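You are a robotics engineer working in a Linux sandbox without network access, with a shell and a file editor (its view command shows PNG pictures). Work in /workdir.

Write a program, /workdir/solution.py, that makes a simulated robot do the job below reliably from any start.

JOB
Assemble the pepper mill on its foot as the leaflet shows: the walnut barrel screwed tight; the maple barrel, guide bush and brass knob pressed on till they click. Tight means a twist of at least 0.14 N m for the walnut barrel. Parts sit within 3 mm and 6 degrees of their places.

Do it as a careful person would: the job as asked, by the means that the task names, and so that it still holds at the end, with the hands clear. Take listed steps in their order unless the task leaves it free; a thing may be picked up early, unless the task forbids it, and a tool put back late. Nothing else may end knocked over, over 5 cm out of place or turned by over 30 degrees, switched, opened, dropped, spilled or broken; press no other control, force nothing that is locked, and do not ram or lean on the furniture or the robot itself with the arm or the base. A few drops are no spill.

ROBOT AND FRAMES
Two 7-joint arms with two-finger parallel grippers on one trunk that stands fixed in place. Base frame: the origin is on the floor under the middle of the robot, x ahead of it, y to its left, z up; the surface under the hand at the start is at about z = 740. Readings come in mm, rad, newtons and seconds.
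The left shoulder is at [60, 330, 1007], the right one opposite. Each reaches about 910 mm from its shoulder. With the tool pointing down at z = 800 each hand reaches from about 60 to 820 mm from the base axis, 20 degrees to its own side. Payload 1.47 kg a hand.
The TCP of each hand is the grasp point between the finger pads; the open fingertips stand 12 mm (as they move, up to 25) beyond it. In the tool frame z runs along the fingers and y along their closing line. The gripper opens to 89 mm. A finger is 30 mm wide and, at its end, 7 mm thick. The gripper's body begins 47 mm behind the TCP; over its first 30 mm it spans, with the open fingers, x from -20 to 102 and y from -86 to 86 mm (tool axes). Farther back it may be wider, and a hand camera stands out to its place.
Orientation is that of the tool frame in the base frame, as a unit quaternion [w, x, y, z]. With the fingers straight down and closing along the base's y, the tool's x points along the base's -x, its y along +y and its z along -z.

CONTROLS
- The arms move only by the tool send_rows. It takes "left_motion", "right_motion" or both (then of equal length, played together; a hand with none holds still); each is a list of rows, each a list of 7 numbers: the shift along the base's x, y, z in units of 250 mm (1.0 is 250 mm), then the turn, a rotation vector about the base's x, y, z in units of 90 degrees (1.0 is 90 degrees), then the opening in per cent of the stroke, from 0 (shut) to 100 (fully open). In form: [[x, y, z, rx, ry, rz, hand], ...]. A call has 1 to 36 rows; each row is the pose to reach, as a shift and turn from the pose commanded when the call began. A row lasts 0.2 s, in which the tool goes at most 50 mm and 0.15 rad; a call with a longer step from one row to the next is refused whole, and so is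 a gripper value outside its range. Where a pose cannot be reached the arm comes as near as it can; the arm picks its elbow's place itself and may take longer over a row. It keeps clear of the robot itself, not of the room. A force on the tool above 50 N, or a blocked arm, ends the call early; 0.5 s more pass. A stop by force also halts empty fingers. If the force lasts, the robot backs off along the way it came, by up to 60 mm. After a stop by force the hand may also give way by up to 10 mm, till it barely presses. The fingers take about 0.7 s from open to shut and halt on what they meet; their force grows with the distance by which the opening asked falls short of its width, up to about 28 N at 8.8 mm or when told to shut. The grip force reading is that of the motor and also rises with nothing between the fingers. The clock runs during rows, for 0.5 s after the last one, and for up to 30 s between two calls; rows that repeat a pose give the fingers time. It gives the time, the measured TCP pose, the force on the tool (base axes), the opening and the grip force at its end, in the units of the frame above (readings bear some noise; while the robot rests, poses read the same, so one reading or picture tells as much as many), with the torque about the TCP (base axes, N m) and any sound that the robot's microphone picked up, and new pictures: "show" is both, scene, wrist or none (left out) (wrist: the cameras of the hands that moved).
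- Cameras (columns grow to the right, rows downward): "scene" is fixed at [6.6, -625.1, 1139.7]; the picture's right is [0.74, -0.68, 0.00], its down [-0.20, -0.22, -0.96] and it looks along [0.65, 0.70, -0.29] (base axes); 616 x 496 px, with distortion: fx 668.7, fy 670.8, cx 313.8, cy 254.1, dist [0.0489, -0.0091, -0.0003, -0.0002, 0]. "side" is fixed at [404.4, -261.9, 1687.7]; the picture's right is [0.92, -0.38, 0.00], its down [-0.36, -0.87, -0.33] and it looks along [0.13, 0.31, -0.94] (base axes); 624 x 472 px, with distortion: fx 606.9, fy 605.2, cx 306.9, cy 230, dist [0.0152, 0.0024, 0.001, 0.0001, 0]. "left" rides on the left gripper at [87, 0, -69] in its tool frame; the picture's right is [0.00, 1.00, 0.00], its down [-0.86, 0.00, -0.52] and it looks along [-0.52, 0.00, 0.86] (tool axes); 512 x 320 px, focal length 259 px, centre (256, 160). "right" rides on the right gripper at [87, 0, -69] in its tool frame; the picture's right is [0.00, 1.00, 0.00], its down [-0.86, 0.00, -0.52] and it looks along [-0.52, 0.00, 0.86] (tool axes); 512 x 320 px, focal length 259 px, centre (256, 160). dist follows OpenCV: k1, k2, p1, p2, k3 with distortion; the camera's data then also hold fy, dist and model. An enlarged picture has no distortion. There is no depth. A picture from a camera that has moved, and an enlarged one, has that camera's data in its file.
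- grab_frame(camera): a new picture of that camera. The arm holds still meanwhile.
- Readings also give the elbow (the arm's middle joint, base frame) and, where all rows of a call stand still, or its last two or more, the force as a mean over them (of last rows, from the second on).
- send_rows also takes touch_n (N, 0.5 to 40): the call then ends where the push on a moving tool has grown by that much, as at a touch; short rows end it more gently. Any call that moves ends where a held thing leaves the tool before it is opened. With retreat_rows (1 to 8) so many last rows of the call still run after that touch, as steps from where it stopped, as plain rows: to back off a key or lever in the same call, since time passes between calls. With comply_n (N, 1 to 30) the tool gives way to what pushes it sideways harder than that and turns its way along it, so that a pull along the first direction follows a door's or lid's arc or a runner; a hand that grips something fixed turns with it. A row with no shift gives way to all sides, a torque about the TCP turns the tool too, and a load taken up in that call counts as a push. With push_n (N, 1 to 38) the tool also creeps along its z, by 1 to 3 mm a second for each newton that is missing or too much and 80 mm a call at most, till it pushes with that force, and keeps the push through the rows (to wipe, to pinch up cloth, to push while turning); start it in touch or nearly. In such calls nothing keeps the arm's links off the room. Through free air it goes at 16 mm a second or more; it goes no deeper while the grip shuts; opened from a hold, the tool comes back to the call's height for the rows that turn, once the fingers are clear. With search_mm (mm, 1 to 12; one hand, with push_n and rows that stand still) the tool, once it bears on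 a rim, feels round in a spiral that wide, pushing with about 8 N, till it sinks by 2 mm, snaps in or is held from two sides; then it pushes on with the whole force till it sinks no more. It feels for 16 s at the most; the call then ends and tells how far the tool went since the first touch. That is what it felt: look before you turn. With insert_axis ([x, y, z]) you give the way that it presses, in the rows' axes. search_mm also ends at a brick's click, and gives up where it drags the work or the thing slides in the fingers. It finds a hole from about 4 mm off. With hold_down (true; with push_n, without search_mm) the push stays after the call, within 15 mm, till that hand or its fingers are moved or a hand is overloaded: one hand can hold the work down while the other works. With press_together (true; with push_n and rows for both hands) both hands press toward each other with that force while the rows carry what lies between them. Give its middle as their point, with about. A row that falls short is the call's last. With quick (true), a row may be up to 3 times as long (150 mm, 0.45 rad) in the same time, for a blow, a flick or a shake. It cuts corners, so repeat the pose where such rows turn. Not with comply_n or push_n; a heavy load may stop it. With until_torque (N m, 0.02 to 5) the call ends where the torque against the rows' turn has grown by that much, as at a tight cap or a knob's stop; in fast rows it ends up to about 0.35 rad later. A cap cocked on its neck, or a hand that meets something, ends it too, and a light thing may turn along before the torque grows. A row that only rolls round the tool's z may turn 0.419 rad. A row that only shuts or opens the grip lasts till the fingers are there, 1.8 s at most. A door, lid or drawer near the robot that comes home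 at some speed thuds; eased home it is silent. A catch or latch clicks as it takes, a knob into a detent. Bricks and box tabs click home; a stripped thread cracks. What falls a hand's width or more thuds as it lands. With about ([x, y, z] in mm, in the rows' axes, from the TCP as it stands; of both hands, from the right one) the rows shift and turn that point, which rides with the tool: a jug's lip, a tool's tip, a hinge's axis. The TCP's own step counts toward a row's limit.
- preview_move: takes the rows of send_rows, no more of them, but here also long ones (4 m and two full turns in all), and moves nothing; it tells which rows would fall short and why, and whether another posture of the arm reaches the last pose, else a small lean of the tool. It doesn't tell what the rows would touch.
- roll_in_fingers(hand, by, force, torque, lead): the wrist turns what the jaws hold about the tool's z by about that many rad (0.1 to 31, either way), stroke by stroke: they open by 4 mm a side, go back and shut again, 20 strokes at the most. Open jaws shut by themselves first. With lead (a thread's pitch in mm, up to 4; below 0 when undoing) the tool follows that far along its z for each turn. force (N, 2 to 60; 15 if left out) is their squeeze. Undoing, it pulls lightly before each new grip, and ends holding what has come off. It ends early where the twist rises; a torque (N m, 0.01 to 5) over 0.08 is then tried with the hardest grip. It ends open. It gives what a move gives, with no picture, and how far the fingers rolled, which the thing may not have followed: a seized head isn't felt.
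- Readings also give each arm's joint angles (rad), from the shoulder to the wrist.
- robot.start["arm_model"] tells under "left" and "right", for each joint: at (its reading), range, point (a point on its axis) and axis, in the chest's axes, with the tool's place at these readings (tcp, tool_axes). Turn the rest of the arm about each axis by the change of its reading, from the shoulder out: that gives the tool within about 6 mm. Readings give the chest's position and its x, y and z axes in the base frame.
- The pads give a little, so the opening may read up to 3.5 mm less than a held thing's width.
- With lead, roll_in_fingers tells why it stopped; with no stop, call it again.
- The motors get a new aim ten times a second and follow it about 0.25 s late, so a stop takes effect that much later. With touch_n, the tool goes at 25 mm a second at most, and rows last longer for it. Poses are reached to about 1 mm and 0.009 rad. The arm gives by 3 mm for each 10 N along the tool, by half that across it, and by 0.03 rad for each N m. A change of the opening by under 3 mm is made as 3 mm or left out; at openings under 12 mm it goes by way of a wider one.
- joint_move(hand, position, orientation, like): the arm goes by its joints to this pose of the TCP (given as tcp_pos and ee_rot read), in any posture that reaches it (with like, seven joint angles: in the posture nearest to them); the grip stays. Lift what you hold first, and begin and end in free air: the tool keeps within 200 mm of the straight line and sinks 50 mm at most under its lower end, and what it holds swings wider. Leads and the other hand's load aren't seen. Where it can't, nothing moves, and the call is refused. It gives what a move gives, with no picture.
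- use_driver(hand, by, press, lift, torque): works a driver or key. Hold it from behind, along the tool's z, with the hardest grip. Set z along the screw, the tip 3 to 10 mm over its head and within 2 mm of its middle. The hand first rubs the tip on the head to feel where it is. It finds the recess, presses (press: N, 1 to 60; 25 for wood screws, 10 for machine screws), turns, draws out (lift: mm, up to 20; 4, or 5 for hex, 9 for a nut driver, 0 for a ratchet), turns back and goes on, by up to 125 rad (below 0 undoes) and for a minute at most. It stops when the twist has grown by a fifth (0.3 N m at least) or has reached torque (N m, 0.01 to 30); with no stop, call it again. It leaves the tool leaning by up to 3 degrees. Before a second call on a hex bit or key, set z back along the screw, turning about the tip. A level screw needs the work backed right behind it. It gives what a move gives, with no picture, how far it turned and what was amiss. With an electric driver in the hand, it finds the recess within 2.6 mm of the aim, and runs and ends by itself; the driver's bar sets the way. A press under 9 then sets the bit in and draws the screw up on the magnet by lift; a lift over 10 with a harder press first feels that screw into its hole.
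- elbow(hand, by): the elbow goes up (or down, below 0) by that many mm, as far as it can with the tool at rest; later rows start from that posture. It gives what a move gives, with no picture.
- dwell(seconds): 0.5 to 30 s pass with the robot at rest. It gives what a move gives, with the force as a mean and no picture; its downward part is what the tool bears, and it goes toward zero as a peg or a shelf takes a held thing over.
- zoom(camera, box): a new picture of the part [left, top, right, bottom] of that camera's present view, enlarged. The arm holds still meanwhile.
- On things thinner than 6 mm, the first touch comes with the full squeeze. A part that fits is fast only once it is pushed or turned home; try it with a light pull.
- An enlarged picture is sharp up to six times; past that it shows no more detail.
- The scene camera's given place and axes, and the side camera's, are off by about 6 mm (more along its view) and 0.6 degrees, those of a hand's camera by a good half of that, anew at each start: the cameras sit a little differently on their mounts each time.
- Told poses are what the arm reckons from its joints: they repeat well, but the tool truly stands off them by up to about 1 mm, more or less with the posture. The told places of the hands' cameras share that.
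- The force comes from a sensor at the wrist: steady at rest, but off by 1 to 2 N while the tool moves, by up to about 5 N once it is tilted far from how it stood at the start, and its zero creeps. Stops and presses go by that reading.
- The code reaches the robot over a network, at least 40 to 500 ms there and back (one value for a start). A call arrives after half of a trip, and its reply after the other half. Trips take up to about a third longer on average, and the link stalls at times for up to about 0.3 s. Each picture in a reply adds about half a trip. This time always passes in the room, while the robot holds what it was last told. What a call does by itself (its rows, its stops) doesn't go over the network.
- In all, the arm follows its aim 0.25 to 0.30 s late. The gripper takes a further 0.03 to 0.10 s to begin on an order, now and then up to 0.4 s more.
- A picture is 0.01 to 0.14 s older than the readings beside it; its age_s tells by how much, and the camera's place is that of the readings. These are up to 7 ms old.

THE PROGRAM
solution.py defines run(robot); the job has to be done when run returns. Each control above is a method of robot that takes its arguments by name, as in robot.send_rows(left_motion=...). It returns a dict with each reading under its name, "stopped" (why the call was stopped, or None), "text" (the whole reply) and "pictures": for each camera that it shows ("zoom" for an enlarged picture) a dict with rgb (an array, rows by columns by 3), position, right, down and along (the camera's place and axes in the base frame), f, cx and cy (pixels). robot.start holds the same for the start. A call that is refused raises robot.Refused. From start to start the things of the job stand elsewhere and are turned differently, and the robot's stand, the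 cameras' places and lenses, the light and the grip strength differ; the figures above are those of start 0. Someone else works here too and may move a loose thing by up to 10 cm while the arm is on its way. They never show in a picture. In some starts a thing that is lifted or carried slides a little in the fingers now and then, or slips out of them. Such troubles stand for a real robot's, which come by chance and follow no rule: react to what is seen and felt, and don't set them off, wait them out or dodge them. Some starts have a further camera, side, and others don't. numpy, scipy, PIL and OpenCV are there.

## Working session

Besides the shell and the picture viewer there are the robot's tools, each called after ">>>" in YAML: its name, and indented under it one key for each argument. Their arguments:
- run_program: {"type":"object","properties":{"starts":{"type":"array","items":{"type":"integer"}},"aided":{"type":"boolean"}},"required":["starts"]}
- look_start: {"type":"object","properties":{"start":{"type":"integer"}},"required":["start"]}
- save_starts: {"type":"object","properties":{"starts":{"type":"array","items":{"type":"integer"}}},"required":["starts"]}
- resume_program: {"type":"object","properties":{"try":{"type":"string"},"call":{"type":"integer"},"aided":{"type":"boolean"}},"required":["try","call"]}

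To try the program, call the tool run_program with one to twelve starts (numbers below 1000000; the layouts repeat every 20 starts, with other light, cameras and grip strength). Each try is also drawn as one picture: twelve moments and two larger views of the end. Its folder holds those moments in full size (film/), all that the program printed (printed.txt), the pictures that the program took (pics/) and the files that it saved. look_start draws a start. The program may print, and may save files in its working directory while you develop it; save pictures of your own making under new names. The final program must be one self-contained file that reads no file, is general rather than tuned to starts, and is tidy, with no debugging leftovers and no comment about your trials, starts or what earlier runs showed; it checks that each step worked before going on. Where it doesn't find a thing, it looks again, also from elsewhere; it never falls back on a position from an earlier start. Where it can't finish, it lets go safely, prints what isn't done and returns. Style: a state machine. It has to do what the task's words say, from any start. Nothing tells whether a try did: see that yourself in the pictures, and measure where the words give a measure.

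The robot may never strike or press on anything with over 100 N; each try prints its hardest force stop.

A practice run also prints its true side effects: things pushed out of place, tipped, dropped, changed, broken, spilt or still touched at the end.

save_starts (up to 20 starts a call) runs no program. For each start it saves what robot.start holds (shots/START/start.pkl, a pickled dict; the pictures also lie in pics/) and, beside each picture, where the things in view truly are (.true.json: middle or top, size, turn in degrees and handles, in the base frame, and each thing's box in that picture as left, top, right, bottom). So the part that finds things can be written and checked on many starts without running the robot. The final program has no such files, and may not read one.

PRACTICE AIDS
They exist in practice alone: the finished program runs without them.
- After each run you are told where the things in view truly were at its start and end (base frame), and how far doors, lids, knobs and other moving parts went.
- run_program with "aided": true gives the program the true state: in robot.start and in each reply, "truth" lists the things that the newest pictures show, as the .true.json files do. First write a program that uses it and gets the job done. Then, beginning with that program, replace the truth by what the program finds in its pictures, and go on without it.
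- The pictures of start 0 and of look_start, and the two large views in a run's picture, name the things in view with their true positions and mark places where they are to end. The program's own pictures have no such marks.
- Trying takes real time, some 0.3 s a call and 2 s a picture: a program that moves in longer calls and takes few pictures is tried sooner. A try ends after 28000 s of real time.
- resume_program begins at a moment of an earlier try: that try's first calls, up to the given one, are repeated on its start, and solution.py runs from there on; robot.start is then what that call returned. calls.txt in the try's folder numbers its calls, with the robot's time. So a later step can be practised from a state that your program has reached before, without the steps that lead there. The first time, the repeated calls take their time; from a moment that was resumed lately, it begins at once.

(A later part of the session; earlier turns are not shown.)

View /workdir/start0/pics/000_scene.png

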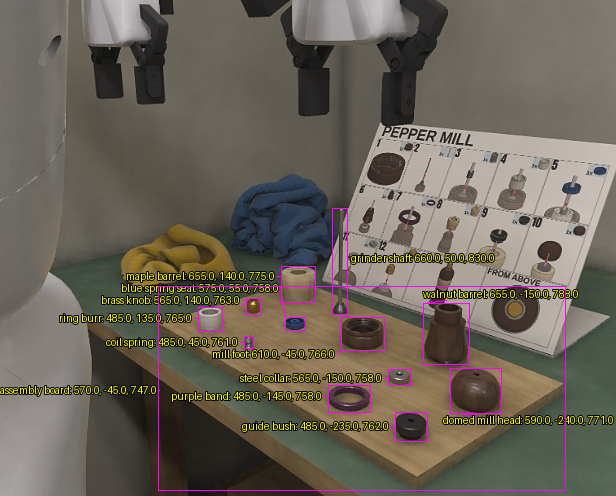

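View /workdir/start0/pics/000_side.png

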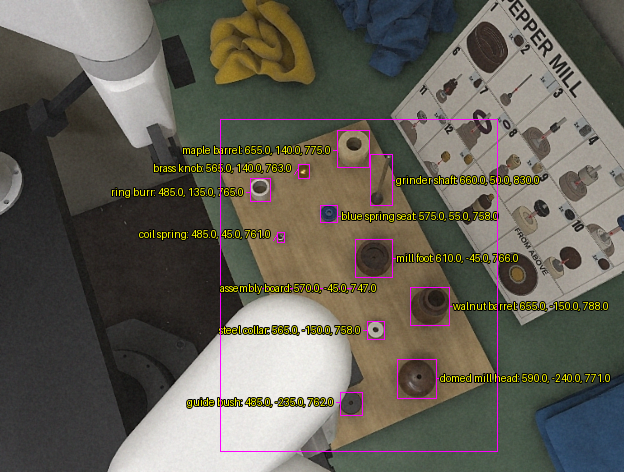

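```bash
cd /workdir && for f in e4.py e5.py e6.py e7.py e8.py e9.py; do echo "#### $f"; cat $f; done | cut -c1-260
```

```text
#### e4.py
def turn(b,h,loc,deg,dz=0,n=10,**kw):
    rows=[[0,0,dz*i/n/250,0,0,deg*i/n/90,b.grip[h]] for i in range(1,n+1)]
    return b.upd(b.r.send_rows(**{h+'_motion':rows},about=[float(v) for v in b.R(h)@loc],**kw))
def run(robot):
    b=B(robot); b.camera('scene')
    try:
        h='right'
        loc=thread(b,h,'walnut',33,57,5,768,4)
        pickle.dump(loc,open('loc.pkl','wb'))
        r=b.upd(robot.dwell(seconds=1)); b.rep(h,'dwell')
        for k in range(4):
            turn(b,h,loc,-12,-0.1,4,until_torque=0.15); b.rep(h,'turn'); tr(b,'walnut','foot')
        b.look('scene',base(b,'foot')+40*UP,70,'walnut')
    finally: b.save()
#### e5.py
def run(robot):
    b=B(robot); b.camera('scene')
    try:
        h='right'; loc=np.array([44.01,-0.04,74.17])
        b.move(h,b.pos(h)-2.5*UP); b.rep(h,'low'); trs(b,'walnut','foot')
        b.move(h,g=pct(45),hold=2); b.rep(h,'open'); trs(b,'walnut','foot')
        for F in (0,3,8,15,25):
            turn(b,h,loc,60,0,8); joints(b,h)
            b.move(h,g=0,hold=2); b.rep(h,'shut'); trs(b,'walnut','foot')
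            kw=dict(push_n=F,insert_axis=[0,0,-1]) if F else {}
            if F: b.move(h,hold=4,**kw); b.rep(h,'push')
            for k in range(2):
                turn(b,h,loc,-30,0,6,**kw); b.rep(h,'turn %d'%F); trs(b,'walnut','foot')
            if F: b.move(h,b.pos(h)+0.1*UP)
            b.move(h,g=pct(45),hold=2); b.rep(h,'open'); trs(b,'walnut','foot')
        b.look('scene',base(b,'foot')+40*UP,70,'walnut')
    finally: b.save()
#### e6.py
def run(robot):
    b=B(robot); b.camera('scene')
    try:
        h='right'; b.grip[h]=0
        b.move(h,b.pos(h)-2.5*UP); release(b,h,33); park(b,h)
        trs(b,'foot','walnut'); F=base(b,'foot')
        b.move(h,[450,-200,1000],att(-90,0),g=100); b.look('scene',b.pos(h)+60*UP,130,'front100'); 
        b.move(h,g=pct(33),hold=2); b.look('scene',b.pos(h)+60*UP,130,'front33')
        T,R,f=grippose(F,-90,42,57,1.5,14)
        b.move('left',g=pct(75))
        jmove(b,'left',T-70*f+200*UP,R,[0.3,0.7,-0.2,1.5,0.6,0.8,1.6])
        b.goto('left',T-60*f+60*UP,R); b.goto('left',T-40*f+10*UP,R,step=10);  b.goto('left',T,R,step=5); b.rep('left'); joints(b,'left')
        b.move('left',g=0,hold=2); b.rep('left','shut'); trs(b,'foot','walnut'); F=base(b,'foot')
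        T,R,f=grippose(F,125,35,33,76,9)
        jmove(b,h,T-70*f+120*UP,R,[0.3,0.8,0.2,1.4,0.6,0.9,1.4])
        b.move(h,g=pct(45))
        b.goto(h,T-50*f+20*UP,R); b.goto(h,T,R,step=5); b.rep(h); joints(b,h)
        loc=b.R(h).T@(F+85*UP-b.pos(h))
        b.look('scene',F+80*UP,130,'two'); b.look('side',F+80*UP,130,'two')
        for k in range(12):
            b.move(h,g=0,hold=2); b.rep(h,'shut')
            turn(b,h,loc,-70,-0.49,16,until_torque=0.15); b.rep(h,'turn'); b.rep('left'); st=b.st['stopped']; trs(b,'walnut','foot')
            if k==0: joints(b,h); b.look('scene',F+80*UP,130,'two'); b.look('side',F+80*UP,130,'two')
            if st: break
            b.move(h,g=pct(45),hold=2); b.rep(h,'open')
            turn(b,h,loc,70,0,11)
        b.look('scene',F+40*UP,70,'walnut')
    finally: b.save()
#### e7.py
def azim(h,P,off=-55):
    s=1 if h=='left' else -1
    return np.degrees(np.arctan2(P[1]-330*s,P[0]-60))+s*off
def park(b,h):
    s=1 if h=='left' else -1
    b.move(h,[480,230*s,1000],att(-70*s,TILT))
def press(b,h,n,top=36):
    for i in range(30):
        b.move(h,b.pos(h)-0.8*UP,hold=2); b.rep(h,'press %d'%i)
        if b.st[h+'_wrist_force'][2]>top: break
    trs(b,n,'foot')
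    b.move(h,b.pos(h)+0.2*b.st[h+'_wrist_force'][2]*UP,hold=2); b.rep(h,'relax')
def run(robot):
    b=B(robot); b.camera('scene')
    try:
        b.grip={'left':0,'right':0}
        release(b,'right',33); park(b,'right'); release(b,'left',57); park(b,'left'); trs(b,'foot','walnut')
        F=base(b,'foot')
        h='right'
        thread(b,h,'band',47,1,1.5,822); release(b,h,47); trs(b,'band','foot'); b.look('scene',F+80*UP,70,'band'); park(b,h)
        h='left'
        thread(b,h,'maple',53,26,6,828); press(b,h,'maple'); release(b,h,53); trs(b,'maple','foot'); b.look('scene',F+100*UP,70,'maple'); park(b,h)
        h='right'
        thread(b,h,'bush',32,7.5,3,862); press(b,h,'bush'); release(b,h,32); trs(b,'bush','foot'); b.look('scene',F+120*UP,70,'bush')
        thread(b,h,'head',55,6,8,868); release(b,h,55); trs(b,'head','foot'); b.look('scene',F+130*UP,70,'head')
        thread(b,h,'collar',26,1,1.5,900); release(b,h,26); trs(b,'collar','foot'); b.look('scene',F+150*UP,70,'collar'); park(b,h)
        h='left'
        thread(b,h,'knob',20,3,4,908); press(b,h,'knob'); release(b,h,20); trs(b,'knob','foot'); b.look('scene',F+150*UP,70,'knob'); park(b,h)
        b.look('scene',F+90*UP,110,'all')
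    finally: b.save()
#### e8.py
DIM={'foot':(57,24),'shaft':(22,20),'coil':(12,14),'burr':(32,23),'seat':(28,8),'band':(47,8),'head':(55,34),'collar':(26,8),'walnut':(55,69),'maple':(53,42),'bush':(32,16),'knob':(20,19)}
def run(robot):
    b=B(robot); b.camera('scene')
    try:
        for h,s in(('left',1),('right',-1)):
            b.goto(h,[400,5+130*s,900],att(10*s,0))
            for g in (100,60,30,10):
                b.move(h,g=g,hold=2); b.grab(h,'finger')
                w=g*0.888
                for sg in(-1,1):
                    u=256+sg*259*(w/2+4)/115
                    b.zoom(h,[np.clip(u-96,0,320),195,np.clip(u-96,0,320)+192,315],'fingerz')
            b.move(h,g=100); park(b,h)
        for h,names in(('left',['coil','burr','seat','knob','shaft','maple']),('right',['band','bush','collar','head','walnut','foot'])):
            for n in names:
                b.grab('scene'); P=base(b,n); w,H=DIM[n]; az=azim(h,P)
                T,R,f=grippose(P,az,35,w,H+8,10)
                if n=='shaft': T,R,f=grippose(P,az,35,w,40,50)
                b.move(h,np.r_[b.pos(h)[:2],960]); b.move(h,np.r_[(T-30*f)[:2],960],R)
                for d in (T-40*f+70*UP,T):
                    b.goto(h,d,R); b.look(h,P+H/2*UP,max(w*0.4,H*0.6)+6,n)
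                if n=='shaft':
                    b.goto(h,T+100*UP,R); b.look(h,P+150*UP,15,'tip')
                b.move(h,T-40*f+70*UP)
            b.move(h,np.r_[b.pos(h)[:2],960]); park(b,h)
    finally: b.save()
#### e9.py
DIM={'foot':(57,24),'shaft':(22,20),'coil':(12,14),'burr':(32,23),'seat':(28,8),'band':(47,8),'head':(55,34),'collar':(26,8),'walnut':(55,69),'maple':(53,42),'bush':(32,16),'knob':(20,19)}
def run(robot):
    b=B(robot); b.camera('scene')
    try:
        for h,s in(('left',1),('right',-1)):
            b.grab('scene'); C=base(b,'board')
            b.goto(h,[C[0]-90,C[1]+110*s,1030],att(0,0)); b.grab(h,'survey'); b.zoom(h,[96,20,416,220],'surveyz')
            for x in (96,256):
                for y in (20,120): b.zoom(h,[x,y,x+160,y+100],'surveyt')
            b.goto(h,[C[0]-150,C[1]+20*s,860],att(15*s,10))
            for g in (100,60,30,0):
                b.move(h,g=g,hold=3); b.zoom(h,[106,132,406,320],'finger')
                if g<40: b.zoom(h,[176,165,336,265],'fingerz')
            b.move(h,np.r_[b.pos(h)[:2],960],g=100); park(b,h)
        for h,names in(('left',['coil','burr','seat','knob','shaft','maple']),('right',['band','bush','collar','head','walnut','foot'])):
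            for n in names:
                b.grab('scene'); P=base(b,n); w,H=DIM[n]; az=azim(h,P)
                T,R,f=grippose(P,az,35,w,H+8,10); l=np.cross(UP,f)
                if n=='shaft': T,R,f=grippose(P,az,35,w,40,50)
                b.move(h,np.r_[b.pos(h)[:2],960]); b.move(h,np.r_[(T-90*f)[:2],960],R)
                top=np.r_[T[:2],max(T[2],880)]
                for d in (top-90*f+50*l,top-90*f-50*l,T-40*f+70*UP,T):
                    b.goto(h,d,R); b.grab('scene') if d is T else None; b.look(h,P+H/2*UP,max(w*0.45,H*0.6)+9,n)
                if n=='shaft':
                    for d in (0,35,-35):
                        b.goto(h,T+150*UP,R); b.goto(h,T+150*UP+d*l+40*f*0,R); b.look(h,P+152*UP,15,'tip')
                    b.goto(h,T+150*UP,R)
                b.move(h,T-40*f+70*UP)
            b.move(h,np.r_[b.pos(h)[:2],960]); park(b,h)
    finally: b.save()
```

```bash
cd /workdir && cut -c1-230 runs/010_start1/printed.txt | head -70; echo; cut -c1-230 runs/011_start1/printed.txt | head -70
```

```text
open right t 338.9 [567.4  -7.8 853.6] F [-0.6, 0.8, 0.2] T [-0.11, -0.1, -0.03] op 45.3 gf 0.1 stop  []
open left t 345.3 [562.5  20.2 781.7] F [-0.4, -0.6, -0.2] T [0.05, -0.05, 0.03] op 68.8 gf 0.1 stop  []
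   T: foot [563.0, 4.0] y-138 t0 [754.0, 778.0] | walnut [563.0, 4.0] y-116 t0 [769.0, 838.0]
band at right t 363.5 [435.4 -97.5 783.1] F [-0.9, 0.8, -0.3] T [-0.07, -0.12, -0.07] op 67.2 gf 0.0 stop  []
band shut right t 365.2 [435.5 -97.5 783.2] F [-0.7, 0.6, -0.4] T [-0.02, -0.1, -0.07] op 46.7 gf 28.4 stop  []
   loc [14.87  0.44 25.26]
   TRUTH purple band [435.0, -95.0, 787.0] yaw -90.0 tilt 0 [783.0, 791.0] {}
   TRUTH mill foot [563.0, 4.0, 766.0] yaw -138.0 tilt 0 [754.0, 778.0] {}
   TRUTH grinder shaft [563.0, 4.0, 838.0] yaw -144.0 tilt 0 [755.0, 922.0] {}
   TRUTH purple band [435.0, -96.0, 954.0] yaw -90.0 tilt 0 [950.0, 958.0] {}
   TRUTH purple band [563.0, 4.0, 929.0] yaw -88.0 tilt 1 [925.0, 934.0] {}
   TRUTH grinder shaft [563.0, 4.0, 838.0] yaw -144.0 tilt 0 [755.0, 922.0] {}
band down right t 380.7 [563.4   2.1 865.2] F [-0.7, 0.9, 0.0] T [-0.12, -0.1, -0.05] op 46.7 gf 27.9 stop stopped in row 20 (right hand): the force on the tool changed by as much as was  []
   bottom at [563.01   4.42 835.98]
   TRUTH purple band [564.0, 4.0, 841.0] yaw -88.0 tilt 2 [836.0, 846.0] {}
   TRUTH grinder shaft [563.0, 4.0, 838.0] yaw -144.0 tilt 0 [755.0, 922.0] {}
   TRUTH mill foot [563.0, 4.0, 766.0] yaw -138.0 tilt 0 [754.0, 778.0] {}
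open right t 382.6 [563.6   2.2 865.7] F [-0.7, 0.7, -0.1] T [-0.08, -0.1, -0.06] op 58.9 gf 0.1 stop  []
   T: band [563.0, 4.0] y-86 t10 [827.0, 846.0] | foot [563.0, 4.0] y-138 t0 [754.0, 778.0]
maple at left t 400.3 [603.4 196.6 806.7] F [-0.4, -0.5, 0.3] T [0.1, -0.06, 0.04] op 72.9 gf 0.1 stop  []
maple shut left t 402.0 [603.5 196.3 806.7] F [-0.5, -0.4, 0.2] T [0.11, -0.05, 0.04] op 52.0 gf 28.3 stop  []
   loc [24.81 -0.95 46.93]
   TRUTH maple barrel [606.0, 190.0, 805.0] yaw -89.0 tilt 0 [784.0, 827.0] {}
   TRUTH mill foot [563.0, 4.0, 766.0] yaw -138.0 tilt 0 [754.0, 778.0] {}
   TRUTH grinder shaft [563.0, 4.0, 838.0] yaw -144.0 tilt 0 [755.0, 922.0] {}
   TRUTH maple barrel [606.0, 191.0, 971.0] yaw -89.0 tilt 1 [950.0, 993.0] {}
   TRUTH maple barrel [565.0, 4.0, 946.0] yaw -108.0 tilt 0 [925.0, 968.0] {}
   TRUTH grinder shaft [563.0, 4.0, 838.0] yaw -144.0 tilt 0 [755.0, 922.0] {}
maple down left t 417.6 [564.   10.5 889.7] F [-0.2, -0.8, 0.5] T [0.09, -0.02, 0.02] op 52.0 gf 28.2 stop stopped in row 20 (left hand): the force on the tool changed by as much as was a []
   bottom at [563.29   3.87 837.02]
   TRUTH maple barrel [565.0, 4.0, 858.0] yaw -108.0 tilt 0 [837.0, 879.0] {}
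   TRUTH grinder shaft [563.0, 4.0, 838.0] yaw -144.0 tilt 0 [755.0, 922.0] {}
   TRUTH mill foot [563.0, 4.0, 766.0] yaw -138.0 tilt 0 [754.0, 778.0] {}
press 0 left t 419.3 [564.   10.5 889.7] F [-0.2, -0.9, 0.2] T [0.08, -0.02, 0.01] op 52.0 gf 28.1 stop  []
press 1 left t 420.6 [564.1  10.6 889.7] F [-0.5, -0.8, 2.7] T [0.06, 0.01, 0.01] op 52.0 gf 27.9 stop  []
press 2 left t 421.9 [564.1  10.5 889.6] F [-0.9, -0.6, 4.1] T [0.06, 0.06, 0.01] op 52.0 gf 27.6 stop  []
press 3 left t 423.1 [564.2  10.5 889.6] F [-1.5, -0.3, 5.7] T [0.08, 0.11, 0.0] op 52.0 gf 28.0 stop  []
press 4 left t 424.4 [564.2  10.5 889.6] F [-1.4, -0.4, 5.7] T [0.07, 0.11, 0.0] op 52.0 gf 27.7 stop  []
press 5 left t 425.7 [564.3  10.4 889.6] F [-1.9, 0.0, 7.1] T [0.06, 0.16, -0.01] op 52.0 gf 27.7 stop  []
press 6 left t 427.0 [564.1  10.4 889.4] F [-1.2, -0.4, 7.8] T [0.03, 0.14, 0.0] op 52.0 gf 27.7 stop  []
press 7 left t 428.3 [564.2  10.3 888.1] F [-0.9, -1.1, 7.6] T [0.0, 0.12, 0.0] op 52.0 gf 27.6 stop  []
press 8 left t 429.6 [564.2  10.3 888. ] F [-1.0, -1.1, 7.4] T [0.03, 0.09, 0.01] op 52.0 gf 26.8 stop  []
press 9 left t 430.9 [564.3  10.4 886.9] F [-0.8, -0.5, 8.3] T [0.03, 0.08, -0.01] op 51.5 gf 27.3 stop  []
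press 10 left t 432.2 [564.4  10.3 886.5] F [-0.8, -0.8, 8.5] T [0.06, 0.05, 0.0] op 51.5 gf 26.8 stop  []
press 11 left t 433.5 [565.   10.5 886.5] F [-1.2, -0.7, 9.1] T [0.06, 0.07, -0.01] op 51.5 gf 26.8 stop  []
press 12 left t 434.8 [564.8   9.8 885. ] F [-1.4, -0.8, 8.9] T [0.06, 0.06, 0.0] op 51.5 gf 27.0 stop  []
press 13 left t 436.1 [564.8   9.9 885. ] F [-1.4, -1.2, 9.3] T [0.02, 0.06, 0.0] op 51.5 gf 26.4 stop  []
press 14 left t 437.3 [565.   10.  884.8] F [-1.8, -1.2, 10.3] T [0.02, 0.06, -0.01] op 51.5 gf 26.5 stop  []
press 15 left t 438.6 [565.   10.  884.8] F [-1.7, -1.1, 10.3] T [0.01, 0.06, -0.01] op 51.5 gf 26.8 stop  []
press 16 left t 439.9 [565.3  10.4 883.9] F [-1.8, -0.9, 11.2] T [0.02, 0.08, -0.04] op 51.5 gf 26.9 stop  []
press 17 left t 441.2 [565.2  10.4 883.8] F [-0.9, -0.5, 11.5] T [0.04, 0.04, -0.02] op 51.5 gf 27.0 stop  []
press 18 left t 442.5 [565.3  10.3 883.5] F [-1.1, -0.5, 12.8] T [0.05, 0.08, -0.02] op 51.5 gf 26.5 stop  []
press 19 left t 443.8 [565.1  10.  881.6] F [-0.9, -0.6, 11.9] T [0.04, 0.03, 0.0] op 51.5 gf 26.3 stop  []
press 20 left t 445.1 [565.1  10.  881.6] F [-0.9, -0.6, 11.9] T [0.04, 0.02, 0.0] op 51.5 gf 26.8 stop  []
press 21 left t 446.4 [565.1  10.2 881.5] F [-1.3, -1.2, 13.3] T [-0.01, 0.03, 0.01] op 51.5 gf 26.6 stop  []
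press 22 left t 447.7 [565.2  10.  881.5] F [-2.0, -0.2, 14.9] T [0.03, 0.05, -0.02] op 51.5 gf 27.2 stop  []
press 23 left t 449.0 [565.3  10.1 881.4] F [-2.7, -0.6, 16.2] T [-0.03, 0.05, 0.0] op 51.5 gf 27.1 stop  []
press 24 left t 450.3 [565.4  10.1 881.4] F [-2.6, -0.5, 16.1] T [-0.05, 0.05, -0.01] op 51.5 gf 26.8 stop  []
press 25 left t 451.5 [565.8   9.9 880.9] F [-3.1, 0.2, 17.3] T [-0.02, 0.05, -0.05] op 51.3 gf 25.8 stop  ['heard: snap']
press 26 left t 452.8 [565.9  10.  880.9] F [-3.4, -0.4, 17.8] T [-0.03, 0.08, -0.03] op 51.3 gf 26.7 stop  []
press 27 left t 454.1 [565.9   9.8 879.8] F [-3.3, 0.0, 18.1] T [-0.08, 0.1, -0.11] op 51.3 gf 26.1 stop  []
press 28 left t 455.4 [566.    9.7 879.5] F [-3.8, 0.2, 18.9] T [-0.11, 0.11, -0.08] op 51.3 gf 25.9 stop  []
press 29 left t 456.7 [566.3   9.4 878.9] F [-4.4, 0.3, 19.9] T [-0.12, 0.14, -0.07] op 51.3 gf 26.0 stop  []
   T: maple [566.0, 2.0] y-104 t3 [828.0, 874.0] | foot [564.0, 3.0] y-137 t0 [754.0, 778.0]
relax left t 458.2 [565.8   9.6 878.8] F [-1.4, -1.3, 13.1] T [-0.12, -0.05, -0.05] op 51.3 gf 26.2 stop  []
open left t 460.5 [565.4  10.1 879.1] F [0.0, -0.5, 0.3] T [0.1, -0.01, -0.01] op 65.1 gf 0.1 stop  []
   T: maple [565.0, 3.0] y-104 t3 [828.0, 874.0] | foot [564.0, 3.0] y-137 t0 [754.0, 778.0]
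bush at right t 478.0 [ 434.2 -189.6  789.2] F [-0.8, 1.1, -0.3] T [-0.11, -0.13, -0.08] op 51.5 gf 0.0 stop  []
bush shut right t 479.8 [ 434.1 -189.6  789.2] F [-0.8, 1.0, -0.2] T [-0.1, -0.12, -0.08] op 30.8 gf 28.1 stop  []
   loc [16.45 -0.13 31.47]
```

```bash
cd /workdir && cut -c1-200 runs/010_start1/printed.txt | tail -n +71 | grep -v "^press" | head -60; echo; for r in 004 005 006 007 008 009; do echo "== $r"; cut -c1-200 runs/${r}_start1/printed.txt | head -${N:-0}; done; cut -c1-200 runs/006_start1/printed.txt | head -60
```

```text
   TRUTH guide bush [435.0, -185.0, 793.0] yaw -90.0 tilt 0 [785.0, 801.0] {}
   TRUTH mill foot [564.0, 3.0, 766.0] yaw -137.0 tilt 0 [754.0, 778.0] {}
   TRUTH grinder shaft [564.0, 3.0, 838.0] yaw -143.0 tilt 0 [755.0, 922.0] {}
   TRUTH guide bush [435.0, -185.0, 959.0] yaw -90.0 tilt 0 [951.0, 967.0] {}
   TRUTH guide bush [564.0, 2.0, 934.0] yaw -78.0 tilt 1 [926.0, 942.0] {}
   TRUTH grinder shaft [564.0, 3.0, 838.0] yaw -143.0 tilt 0 [755.0, 922.0] {}
bush down right t 492.3 [563.9  -1.8 906.3] F [-0.9, 0.9, -0.2] T [-0.1, -0.12, -0.07] op 30.8 gf 28.1 stop stopped in row 13 (right hand): the force on the tool changed by as much as was  []
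   bottom at [564.15   2.77 871.09]
   TRUTH guide bush [564.0, 2.0, 880.0] yaw -78.0 tilt 1 [871.0, 888.0] {}
   TRUTH grinder shaft [564.0, 3.0, 839.0] yaw -143.0 tilt 0 [755.0, 922.0] {}
   TRUTH mill foot [564.0, 3.0, 766.0] yaw -137.0 tilt 0 [754.0, 778.0] {}
   T: bush [566.0, 5.0] y-77 t0 [865.0, 881.0] | foot [566.0, 4.0] y-137 t0 [754.0, 778.0]
relax right t 533.0 [566.    0.1 900.5] F [-3.1, -0.4, 19.3] T [-0.07, 0.04, -0.04] op 30.8 gf 27.8 stop  []
open right t 535.3 [565.8  -0.3 900.7] F [-0.7, 1.1, -0.1] T [-0.12, -0.12, -0.06] op 43.9 gf 0.1 stop  []
   T: bush [566.0, 4.0] y-78 t0 [866.0, 882.0] | foot [566.0, 4.0] y-138 t0 [754.0, 778.0]
head at right t 551.3 [ 538.3 -196.9  786.5] F [-1.0, 0.7, 0.1] T [-0.1, -0.15, -0.09] op 75.2 gf 0.1 stop  []
head shut right t 553.0 [ 537.8 -197.1  786.3] F [-0.9, 1.2, 0.1] T [-0.14, -0.13, -0.1] op 53.6 gf 28.1 stop  []
   loc [12.55  0.21 30.68]
   TRUTH domed mill head [540.0, -190.0, 801.0] yaw -90.0 tilt 0 [784.0, 818.0] {}
   TRUTH mill foot [566.0, 4.0, 766.0] yaw -138.0 tilt 0 [754.0, 778.0] {}
   TRUTH grinder shaft [566.0, 4.0, 838.0] yaw -144.0 tilt 0 [755.0, 922.0] {}
   TRUTH domed mill head [540.0, -189.0, 967.0] yaw -90.0 tilt 0 [950.0, 984.0] {}
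   TRUTH domed mill head [566.0, 5.0, 942.0] yaw -73.0 tilt 1 [925.0, 960.0] {}
   TRUTH grinder shaft [566.0, 4.0, 838.0] yaw -144.0 tilt 0 [755.0, 922.0] {}
head down right t 567.4 [566.6  -3.1 904.1] F [-1.0, 0.8, 0.9] T [-0.18, -0.12, -0.06] op 53.6 gf 27.8 stop stopped in row 12 (right hand): the force on the tool changed by as much as was  []
   bottom at [566.6    4.22 871.77]
   TRUTH domed mill head [566.0, 5.0, 889.0] yaw -73.0 tilt 1 [872.0, 906.0] {}
   TRUTH grinder shaft [566.0, 4.0, 839.0] yaw -144.0 tilt 0 [755.0, 922.0] {}
   TRUTH mill foot [566.0, 4.0, 766.0] yaw -138.0 tilt 0 [754.0, 778.0] {}
open right t 569.3 [566.6  -3.2 904.2] F [-1.0, 1.1, 0.3] T [-0.16, -0.14, -0.07] op 67.6 gf 0.0 stop  []
   T: head [566.0, 4.0] y-73 t0 [872.0, 906.0] | foot [566.0, 4.0] y-138 t0 [754.0, 778.0]
collar at right t 586.3 [ 514.7 -103.1  784.4] F [-0.8, 1.3, 0.2] T [-0.18, -0.13, -0.08] op 46.5 gf 0.0 stop  []
collar shut right t 588.0 [ 514.6 -103.1  784.3] F [-1.1, 1.1, 0.2] T [-0.17, -0.15, -0.08] op 25.5 gf 28.0 stop  []
   loc [14.79  0.14 26.63]
   TRUTH steel collar [515.0, -100.0, 788.0] yaw -90.0 tilt 0 [784.0, 792.0] {}
   TRUTH mill foot [566.0, 4.0, 766.0] yaw -138.0 tilt 0 [754.0, 778.0] {}
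   TRUTH grinder shaft [566.0, 4.0, 838.0] yaw -144.0 tilt 0 [755.0, 922.0] {}
   TRUTH steel collar [514.0, -101.0, 954.0] yaw -90.0 tilt 0 [950.0, 958.0] {}
   TRUTH steel collar [566.0, 5.0, 930.0] yaw -83.0 tilt 0 [926.0, 934.0] {}
   TRUTH grinder shaft [566.0, 4.0, 838.0] yaw -144.0 tilt 0 [755.0, 922.0] {}
collar down right t 602.1 [566.9   0.8 936.5] F [-1.0, 1.4, 0.8] T [-0.13, -0.14, -0.06] op 25.5 gf 27.7 stop stopped in row 6 (right hand): the force on the tool changed by as much as was a []
   bottom at [566.85   3.97 906.2 ]
   TRUTH steel collar [567.0, 4.0, 910.0] yaw -84.0 tilt 1 [906.0, 914.0] {}
   TRUTH grinder shaft [567.0, 4.0, 839.0] yaw -144.0 tilt 0 [755.0, 922.0] {}
   TRUTH mill foot [566.0, 4.0, 766.0] yaw -138.0 tilt 0 [754.0, 778.0] {}
open right t 604.0 [566.    1.1 936.6] F [-0.8, 1.6, 0.0] T [-0.2, -0.12, -0.05] op 38.4 gf 0.0 stop  []
   T: collar [567.0, 4.0] y-84 t0 [906.0, 914.0] | foot [566.0, 4.0] y-138 t0 [754.0, 778.0]
knob at left t 621.2 [513.4 196.8 786.3] F [-0.1, -0.4, 0.4] T [0.09, -0.01, 0.02] op 40.0 gf 0.1 stop  []
knob shut left t 622.9 [513.3 196.4 786.2] F [-0.2, -0.3, 0.5] T [0.09, -0.02, 0.03] op 0.0 gf 21.5 stop  []
   loc [13.09 -0.05 30.15]
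   TRUTH brass knob [429.0, 228.0, 763.0] yaw -78.0 tilt 0 [754.0, 773.0] {}
   TRUTH mill foot [566.0, 4.0, 766.0] yaw -138.0 tilt 0 [754.0, 778.0] {}
   TRUTH grinder shaft [567.0, 4.0, 839.0] yaw -144.0 tilt 0 [755.0, 922.0] {}
   TRUTH brass knob [429.0, 228.0, 763.0] yaw -78.0 tilt 0 [754.0, 773.0] {}
   TRUTH brass knob [429.0, 228.0, 763.0] yaw -78.0 tilt 0 [754.0, 773.0] {}
   TRUTH grinder shaft [567.0, 4.0, 839.0] yaw -144.0 tilt 0 [755.0, 922.0] {}
knob down left t 635.5 [567.4  10.9 946.5] F [-0.5, -0.1, 0.7] T [0.07, -0.01, 0.01] op 0.0 gf 22.2 stop stopped in row 4 (left hand): the force on the tool changed by as much as was as []
   bottom at [567.6    4.33 914.29]
   TRUTH brass knob [429.0, 228.0, 763.0] yaw -78.0 tilt 0 [754.0, 773.0] {}
   TRUTH grinder shaft [567.0, 3.0, 839.0] yaw -144.0 tilt 1 [755.0, 922.0] {}

== 004
== 005
== 006
== 007
== 008
== 009
shaft at left t 15.7 [597.4  94.3 815.6] F [-0.6, 0.0, 0.4] T [-0.01, -0.05, -0.02] op 26.0 gf 0.0 stop None ["left joints allow a turn about the tool's z of: [1.745, -5.934]"]
shaft shut left t 17.4 [597.4  94.6 815.6] F [-1.2, 1.0, 0.2] T [0.06, -0.08, -0.02] op 6.0 gf 27.2 stop None ["left joints allow a turn about the tool's z of: [1.745, -5.934]"]
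   loc [27.89 -0.13 64.16]
   TRUTH grinder shaft [611.0, 99.0, 861.0] yaw -90.0 tilt 0 [778.0, 945.0] [22.0, 22.0, 167.0] {}
   TRUTH grinder shaft [560.0, 3.0, 852.0] yaw -96.0 tilt 0 [768.0, 935.0] [22.0, 22.0, 167.0] {}
shaft down left t 29.8 [546.7   1.6 823.6] F [-0.6, 0.3, 1.0] T [-0.02, -0.01, -0.03] op 6.0 gf 27.2 stop stopped in row 9 (left hand): the force on the tool changed by as much as was asked; the comma
   bottom at [560.38   4.37 755.05]
   TRUTH grinder shaft [560.0, 3.0, 839.0] yaw -95.0 tilt 0 [755.0, 922.0] [22.0, 22.0, 167.0] {}
   TRUTH mill foot [560.0, 4.0, 766.0] yaw -90.0 tilt 0 [754.0, 778.0] [57.0, 57.0, 24.0] {}
open left t 31.5 [546.7   1.6 823.5] F [-0.5, 0.3, 0.4] T [-0.04, -0.02, -0.03] op 17.9 gf 0.0 stop None ["left joints allow a turn about the tool's z of: [1.745, -5.934]"]
   TRUTH grinder shaft [560.0, 3.0, 838.0] yaw -95.0 tilt 0 [755.0, 922.0] [22.0, 22.0, 167.0] {}
   TRUTH mill foot [560.0, 4.0, 766.0] yaw -90.0 tilt 0 [754.0, 778.0] [57.0, 57.0, 24.0] {}
coil at left t 48.1 [430.7  93.7 788.6] F [-0.5, 0.3, 0.3] T [-0.03, -0.03, -0.04] op 32.0 gf 0.0 stop None ["left joints allow a turn about the tool's z of: [2.094, -4.014]"]
coil shut left t 49.8 [430.6  94.7 788.4] F [-0.6, 0.1, 0.4] T [0.0, -0.04, -0.02] op 12.0 gf 27.7 stop None ["left joints allow a turn about the tool's z of: [2.094, -4.014]"]
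   loc [16.03 -0.69 30.75]
   TRUTH coil spring [435.0, 94.0, 791.0] yaw -90.0 tilt 0 [784.0, 798.0] [12.0, 12.0, 14.0] {}
   TRUTH mill foot [560.0, 4.0, 766.0] yaw -90.0 tilt 0 [754.0, 778.0] [57.0, 57.0, 24.0] {}
   TRUTH grinder shaft [560.0, 3.0, 838.0] yaw -95.0 tilt 0 [755.0, 922.0] [22.0, 22.0, 167.0] {}
   TRUTH coil spring [435.0, 95.0, 957.0] yaw -90.0 tilt 0 [950.0, 964.0] [12.0, 12.0, 14.0] {}
   TRUTH coil spring [560.0, 4.0, 933.0] yaw -91.0 tilt 0 [926.0, 940.0] [12.0, 12.0, 14.0] {}
   TRUTH grinder shaft [560.0, 3.0, 838.0] yaw -95.0 tilt 0 [755.0, 922.0] [22.0, 22.0, 167.0] {}
coil down left t 65.5 [555.9   3.4 810.5] F [-0.5, 0.2, 0.4] T [-0.02, -0.03, -0.03] op 12.0 gf 28.1 stop None ["left joints allow a turn about the tool's z of: [1.745, -5.934]"]
   bottom at [560.45   3.65 776.12]
   TRUTH coil spring [560.0, 3.0, 783.0] yaw -91.0 tilt 0 [776.0, 790.0] [12.0, 12.0, 14.0] {}
   TRUTH grinder shaft [560.0, 4.0, 838.0] yaw -95.0 tilt 0 [755.0, 922.0] [22.0, 22.0, 167.0] {}
   TRUTH mill foot [560.0, 4.0, 766.0] yaw -90.0 tilt 0 [754.0, 778.0] [57.0, 57.0, 24.0] {}
open left t 67.5 [555.9   3.7 810.3] F [-0.5, 0.2, 0.6] T [-0.02, -0.03, -0.02] op 23.7 gf 0.1 stop None ["left joints allow a turn about the tool's z of: [1.745, -5.934]"]
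   TRUTH coil spring [560.0, 4.0, 783.0] yaw -92.0 tilt 0 [776.0, 790.0] [12.0, 12.0, 14.0] {}
   TRUTH grinder shaft [560.0, 4.0, 838.0] yaw -95.0 tilt 0 [755.0, 922.0] [22.0, 22.0, 167.0] {}
   TRUTH mill foot [560.0, 4.0, 766.0] yaw -90.0 tilt 0 [754.0, 778.0] [57.0, 57.0, 24.0] {}
burr at left t 83.8 [431.3 183.3 799.5] F [-0.4, 0.5, 0.1] T [-0.05, -0.04, -0.05] op 51.5 gf 0.1 stop None ["left joints allow a turn about the tool's z of: [2.094, -3.84]"]
burr shut left t 85.5 [431.3 183.5 799.5] F [-0.4, 0.6, 0.2] T [-0.03, -0.06, -0.06] op 31.5 gf 27.8 stop None ["left joints allow a turn about the tool's z of: [2.094, -3.84]"]
   loc [22.82 -0.17 39.56]
   TRUTH ring burr [435.0, 185.0, 795.0] yaw -90.0 tilt 0 [783.0, 806.0] [32.0, 32.0, 23.0] {}
   TRUTH mill foot [560.0, 4.0, 766.0] yaw -90.0 tilt 0 [754.0, 778.0] [57.0, 57.0, 24.0] {}
   TRUTH grinder shaft [560.0, 4.0, 838.0] yaw -95.0 tilt 0 [755.0, 922.0] [22.0, 22.0, 167.0] {}
   TRUTH ring burr [435.0, 185.0, 961.0] yaw -90.0 tilt 0 [950.0, 973.0] [32.0, 32.0, 23.0] {}
   TRUTH ring burr [561.0, 4.0, 938.0] yaw -102.0 tilt 0 [926.0, 950.0] [32.0, 32.0, 23.0] {}
   TRUTH grinder shaft [560.0, 4.0, 838.0] yaw -95.0 tilt 0 [755.0, 922.0] [22.0, 22.0, 167.0] {}
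burr down left t 102.5 [556.7   3.8 812.4] F [-0.5, 0.1, -0.1] T [0.0, -0.06, -0.02] op 31.5 gf 28.1 stop stopped in row 33 (left hand): the force on the tool changed by as much as was asked; the comm
   bottom at [560.65   4.46 766.9 ]
   TRUTH ring burr [561.0, 3.0, 779.0] yaw -102.0 tilt 1 [767.0, 791.0] [32.0, 32.0, 23.0] {}
   TRUTH grinder shaft [561.0, 4.0, 838.0] yaw -95.0 tilt 0 [755.0, 922.0] [22.0, 22.0, 167.0] {}
   TRUTH mill foot [561.0, 4.0, 766.0] yaw -90.0 tilt 0 [754.0, 778.0] [57.0, 57.0, 24.0] {}
open left t 104.4 [556.7   3.6 812.8] F [-0.5, 0.0, 0.1] T [0.01, -0.06, -0.01] op 43.7 gf 0.0 stop None ["left joints allow a turn about the tool's z of: [1.571, -5.934]"]
   TRUTH ring burr [561.0, 4.0, 773.0] yaw -101.0 tilt 0 [762.0, 785.0] [32.0, 32.0, 23.0] {}
   TRUTH grinder shaft [561.0, 4.0, 838.0] yaw -95.0 tilt 0 [755.0, 922.0] [22.0, 22.0, 167.0] {}
   TRUTH mill foot [561.0, 4.0, 766.0] yaw -90.0 tilt 0 [754.0, 778.0] [57.0, 57.0, 24.0] {}
seat at left t 117.6 [522.4 103.2 784. ] F [-0.6, 0.5, 0.4] T [-0.07, -0.04, -0.06] op 48.3 gf 0.0 stop None ["left joints allow a turn about the tool's z of: [1.92, -5.934]"]
seat shut left t 119.3 [522.2 103.3 783.7] F [-0.6, 0.4, 0.3] T [-0.04, -0.09, -0.05] op 26.9 gf 27.9 stop None ["left joints allow a turn about the tool's z of: [1.92, -5.934]"]
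   loc [14.37  0.74 26.19]
   TRUTH blue spring seat [527.0, 104.0, 788.0] yaw -89.0 tilt 0 [784.0, 792.0] [28.0, 27.0, 8.0] {}
   TRUTH mill foot [561.0, 4.0, 766.0] yaw -90.0 tilt 0 [754.0, 778.0] [57.0, 57.0, 24.0] {}
   TRUTH grinder shaft [561.0, 4.0, 838.0] yaw -95.0 tilt 0 [755.0, 922.0] [22.0, 22.0, 167.0] {}
   TRUTH blue spring seat [526.0, 104.0, 955.0] yaw -89.0 tilt 0 [951.0, 959.0] [28.0, 27.0, 8.0] {}
   TRUTH blue spring seat [563.0, 3.0, 930.0] yaw -96.0 tilt 0 [926.0, 934.0] [28.0, 27.0, 8.0] {}
   TRUTH grinder shaft [561.0, 4.0, 838.0] yaw -95.0 tilt 0 [755.0, 922.0] [22.0, 22.0, 167.0] {}
seat down left t 136.3 [558.2   2.8 819.3] F [-0.4, 0.3, 0.0] T [-0.02, -0.03, -0.03] op 26.9 gf 28.5 stop stopped in row 28 (left hand): the force on the tool changed by as much as was asked; the com
   bottom at [561.23   4.2  789.61]
   TRUTH blue spring seat [563.0, 3.0, 794.0] yaw -96.0 tilt 0 [790.0, 798.0] [28.0, 27.0, 8.0] {}
```

```bash
cd /workdir && cut -c1-190 runs/009_start1/printed.txt | head -24;  cut -c1-190 runs/009_start1/printed.txt | tail -14; cut -c1-190 runs/007_start1/printed.txt | head -12; cut -c1-250 runs/013_start1/printed.txt | tail -32
```

```text
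open right t 188.2 [559.    8.7 859.7] F [0.4, -0.9, -0.2] T [0.09, 0.05, 0.02] op 44.4 gf 0.1 stop  []
   T: foot [563.0, 3.0] y-138 t0 [754.0, 778.0] | walnut [563.0, 3.0] y-128 t0 [774.0, 843.0]
jm left t 204.3 [563.5  90.1 981.3] F [-0.9, -1.0, 0.2] T [0.15, -0.11, 0.08] op 74.8 gf 0.1 stop  []
   q [0.688, 0.211, -0.529, 1.913, 0.951, 1.124, 1.278] elbow [159.1, 283.0, 1284.0]
 left t 215.8 [562.6  20.  781.8] F [-0.7, -0.8, 0.0] T [0.1, -0.08, 0.07] op 74.8 gf 0.0 stop  []
   q [0.677, 0.623, -0.353, 1.895, 1.351, 0.888, 0.942] elbow [235.9, 212.1, 1216.0]
shut left t 217.5 [562.7  20.1 781.8] F [-0.5, -0.7, 0.1] T [0.1, -0.05, 0.06] op 56.8 gf 27.9 stop  []
   T: foot [563.0, 3.0] y-138 t0 [754.0, 778.0] | walnut [563.0, 3.0] y-128 t0 [774.0, 843.0]
jm right t 221.4 [609.7 -62.8 978.2] F [-0.5, 0.8, 0.6] T [-0.13, -0.1, 0.0] op 32.9 gf 0.0 stop  []
   q [-0.14, 0.754, 0.639, 1.148, 0.175, 1.497, 1.326] elbow [293.0, -331.0, 1191.9]
 right t 230.2 [569.6  -6.1 858.3] F [-0.5, 0.7, 0.3] T [-0.11, -0.08, -0.01] op 44.9 gf 0.1 stop  []
   q [-0.082, 0.764, 0.614, 1.494, 0.206, 1.117, 1.281] elbow [295.0, -318.9, 1189.1]
shut right t 232.6 [569.4  -5.9 858.4] F [-0.4, 0.6, 0.4] T [-0.07, -0.08, 0.0] op 33.1 gf 27.4 stop  []
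turn right t 236.4 [556.5  -6.1 858. ] F [-1.6, -0.6, -0.2] T [-0.06, -0.19, -0.06] op 33.1 gf 27.8 stop  []
 left t 236.4 [562.6  20.2 781.8] F [-0.4, -0.4, 0.2] T [0.1, -0.04, 0.08] op 56.8 gf 27.4 stop  []
   T: walnut [563.0, 4.0] y162 t0 [774.0, 843.0] | foot [563.0, 4.0] y-138 t0 [754.0, 778.0]
   q [0.094, 0.367, 0.524, 2.183, 0.658, 0.091, 2.084] elbow [204.1, -290.0, 1263.8]
open right t 238.6 [556.6  -5.9 858.2] F [-0.7, 0.2, -0.3] T [0.0, -0.12, -0.05] op 45.3 gf 0.2 stop  []
shut right t 243.2 [569.8  -5.7 858. ] F [-1.4, 0.2, 0.8] T [-0.08, -0.11, -0.01] op 33.6 gf 28.3 stop  []
turn right t 247.1 [556.4  -6.7 857.5] F [-1.5, 0.7, 0.1] T [-0.03, -0.08, -0.04] op 33.6 gf 27.4 stop  []
 left t 247.1 [562.6  19.8 781.8] F [0.1, -1.3, -0.2] T [0.05, -0.06, 0.05] op 56.8 gf 28.0 stop  []
   T: walnut [563.0, 3.0] y92 t0 [773.0, 842.0] | foot [563.0, 3.0] y-138 t0 [754.0, 778.0]
open right t 248.8 [556.4  -6.6 858.4] F [-0.8, 0.3, 0.0] T [-0.02, -0.11, -0.07] op 45.5 gf 0.0 stop  []
shut right t 253.2 [569.7  -6.  858. ] F [-0.8, 0.4, 0.8] T [-0.08, -0.12, -0.01] op 34.0 gf 27.7 stop  []
shut right t 313.8 [569.4  -6.2 854.6] F [-0.3, 0.6, 0.4] T [-0.11, -0.08, 0.0] op 34.0 gf 28.0 stop  []
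turn right t 317.9 [556.5  -6.5 854.1] F [-1.0, 0.5, -0.1] T [0.01, -0.14, -0.03] op 34.0 gf 27.5 stop  []
 left t 317.9 [562.6  19.8 781.9] F [-0.5, -0.5, 1.0] T [0.1, 0.04, 0.0] op 56.8 gf 27.2 stop  []
   T: walnut [563.0, 3.0] y-38 t0 [770.0, 839.0] | foot [563.0, 3.0] y-138 t0 [754.0, 778.0]
open right t 319.6 [556.4  -6.5 854.1] F [-0.9, -0.1, -0.1] T [0.02, -0.12, -0.06] op 44.9 gf 0.0 stop  []
shut right t 324.5 [569.3  -6.2 854.4] F [-0.5, 0.6, 0.1] T [-0.05, -0.08, -0.01] op 33.1 gf 27.6 stop  []
turn right t 328.4 [556.6  -6.5 854. ] F [-1.2, 0.2, 0.0] T [-0.07, -0.2, 0.03] op 33.1 gf 27.8 stop  []
 left t 328.4 [562.6  20.  781.9] F [0.2, -0.3, 0.1] T [0.03, 0.08, -0.11] op 56.8 gf 27.5 stop  []
   T: walnut [563.0, 3.0] y-107 t0 [769.0, 838.0] | foot [563.0, 3.0] y-138 t0 [754.0, 778.0]
open right t 330.1 [556.6  -6.5 854. ] F [-0.7, 0.2, 0.1] T [-0.02, -0.1, -0.06] op 45.3 gf 0.1 stop  []
shut right t 334.8 [569.5  -6.  853.7] F [-0.7, 0.7, 0.4] T [-0.11, -0.09, 0.01] op 33.6 gf 27.9 stop  []
turn right t 336.8 [567.4  -7.6 853.3] F [-0.9, 0.3, 0.3] T [-0.07, -0.06, -0.21] op 32.9 gf 28.1 stop stopped in row 4 (right hand): the torque grew by the amount asked; the commande []
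 left t 336.8 [562.7  20.1 781.9] F [-0.7, -0.4, 0.5] T [0.07, -0.06, 0.23] op 56.8 gf 28.1 stop stopped in row 4 (right hand): the torque grew by the amount asked; the commande []
   T: walnut [563.0, 3.0] y-115 t0 [769.0, 838.0] | foot [563.0, 3.0] y-138 t0 [754.0, 778.0]
walnut at right t 158.8 [598.9 -97.6 840. ] F [0.0, -0.7, -0.4] T [0.07, -0.03, 0.06] op 52.9 gf 0.0 stop  []
walnut shut right t 160.5 [599.  -97.6 840. ] F [0.1, -0.6, -0.1] T [0.08, -0.04, 0.04] op 33.6 gf 27.5 stop  []
   loc [44.01 -0.04 74.17]
   TRUTH walnut barrel [605.0, -100.0, 818.0] yaw -90.0 tilt 0 [783.0, 852.0] {}
   TRUTH mill foot [562.0, 3.0, 766.0] yaw -90.0 tilt 0 [754.0, 778.0] {}
   TRUTH grinder shaft [562.0, 3.0, 838.0] yaw -96.0 tilt 0 [755.0, 922.0] {}
   TRUTH walnut barrel [604.0, -100.0, 984.0] yaw -90.0 tilt 1 [949.0, 1019.0] {}
   TRUTH walnut barrel [563.0, 2.0, 961.0] yaw -80.0 tilt 0 [926.0, 995.0] {}
   TRUTH grinder shaft [562.0, 3.0, 838.0] yaw -96.0 tilt 0 [755.0, 922.0] {}
walnut down right t 176.4 [556.3   3.9 861.4] F [0.0, -0.9, -1.6] T [0.11, -0.01, 0.08] op 33.6 gf 28.5 stop stopped in row 32 (right hand): the force on the tool changed by as much as was  
   bottom at [562.66   2.58 775.4 ]
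   TRUTH walnut barrel [563.0, 3.0, 811.0] yaw -80.0 tilt 0 [776.0, 845.0] {}
[  0.   0. -12.] 12 {'touch_n': 4} got [-0.1  0.   0. ] cum err [ 0.4 -0.4 26. ] t 34.4
stopped in row 3 (left hand): the force on the tool changed by as much as was asked; the commanded pose now lies on the row's line, as far along as the tool got
time: 34.4
left_tcp_pos: [464.0, 4.4, 782.3]
left_ee_rot: [0.314, -0.121, 0.941, 0.04]
left_wrist_force: [-1.0, 0.0, 0.9]
left_ft_torque: [0.02, -0.07, -0.01]
left_opening: 26.9
left_grip_force: 0.8
left_joint angles: [1.197, 0.419, -0.408, 2.222, -1.105, 0.456, -1.045]
left_elbow: [139.0, 186.2, 1254.9]
right_tcp_pos: [447.2, -118.5, 1016.6]
right_ee_rot: [0.0, 0.001, 1.0, 0.0]
right_wrist_force: [0.2, -0.1, -0.3]
right_ft_torque: [0.03, 0.02, 0.0]
right_opening: 88.8
right_grip_force: 0.0
right_joint angles: [0.707, -0.124, -0.195, 2.032, -0.024, 1.232, -2.62]
right_elbow: [78.0, -328.1, 1304.1]
left joints allow a turn about the tool's z of: [2.094, -5.585]
chest position: [-0.2, 0.0, 1007.1]
chest axes: [[1.0, 0.0, 0.0], [0.0, 1.0, 0.0], [0.0, 0.0, 1.0]]
stopped in row 3 (left hand): the force on the tool changed by as much as was asked; the commanded pose now lies on the row's line, as far along as the tool got
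[0. 0. 0.] 2 {} got [0.1 0.  0. ] cum err [ 0.5 -0.4 26. ] t 35.7
[0. 0. 5.] 1 {} got [0.2 0.1 5.1] cum err [ 0.7 -0.3 26.1] t 36.8
[  0.   0. -10.] 10 {'touch_n': 4} got [-0.3  0.  -5.2] cum err [ 0.4 -0.3 30.9] t 39.3
stopped in row 8 (left hand): the force on the tool changed by as much as was asked; the commanded pose now lies on the row's line, as far along as the tool got [-0.7, 0.2, 0.9]
[  3.   0. -10.] 10 {'touch_n': 22} got [ 0.6 -1.4 -0.4] cum err [-2.  -1.7 40.5] t 42.2
stopped in row 10 (left hand): the force on the tool changed by as much as was asked; the commanded pose now lies on the row's line, as far along as the tool got [-0.5, 0.0, 0.5]
[  4.   0. -14.] 14 {'touch_n': 38} got [ 1.9 -2.9 -0.2] cum err [-4.1 -4.6 54.3] t 46.5
None [-7.3, -0.2, 26.5]
[ 0.  0. 20.] 2 {} got [1.3 4.5 5.6] cum err [-2.8 -0.1 39.9] t 48.0
```

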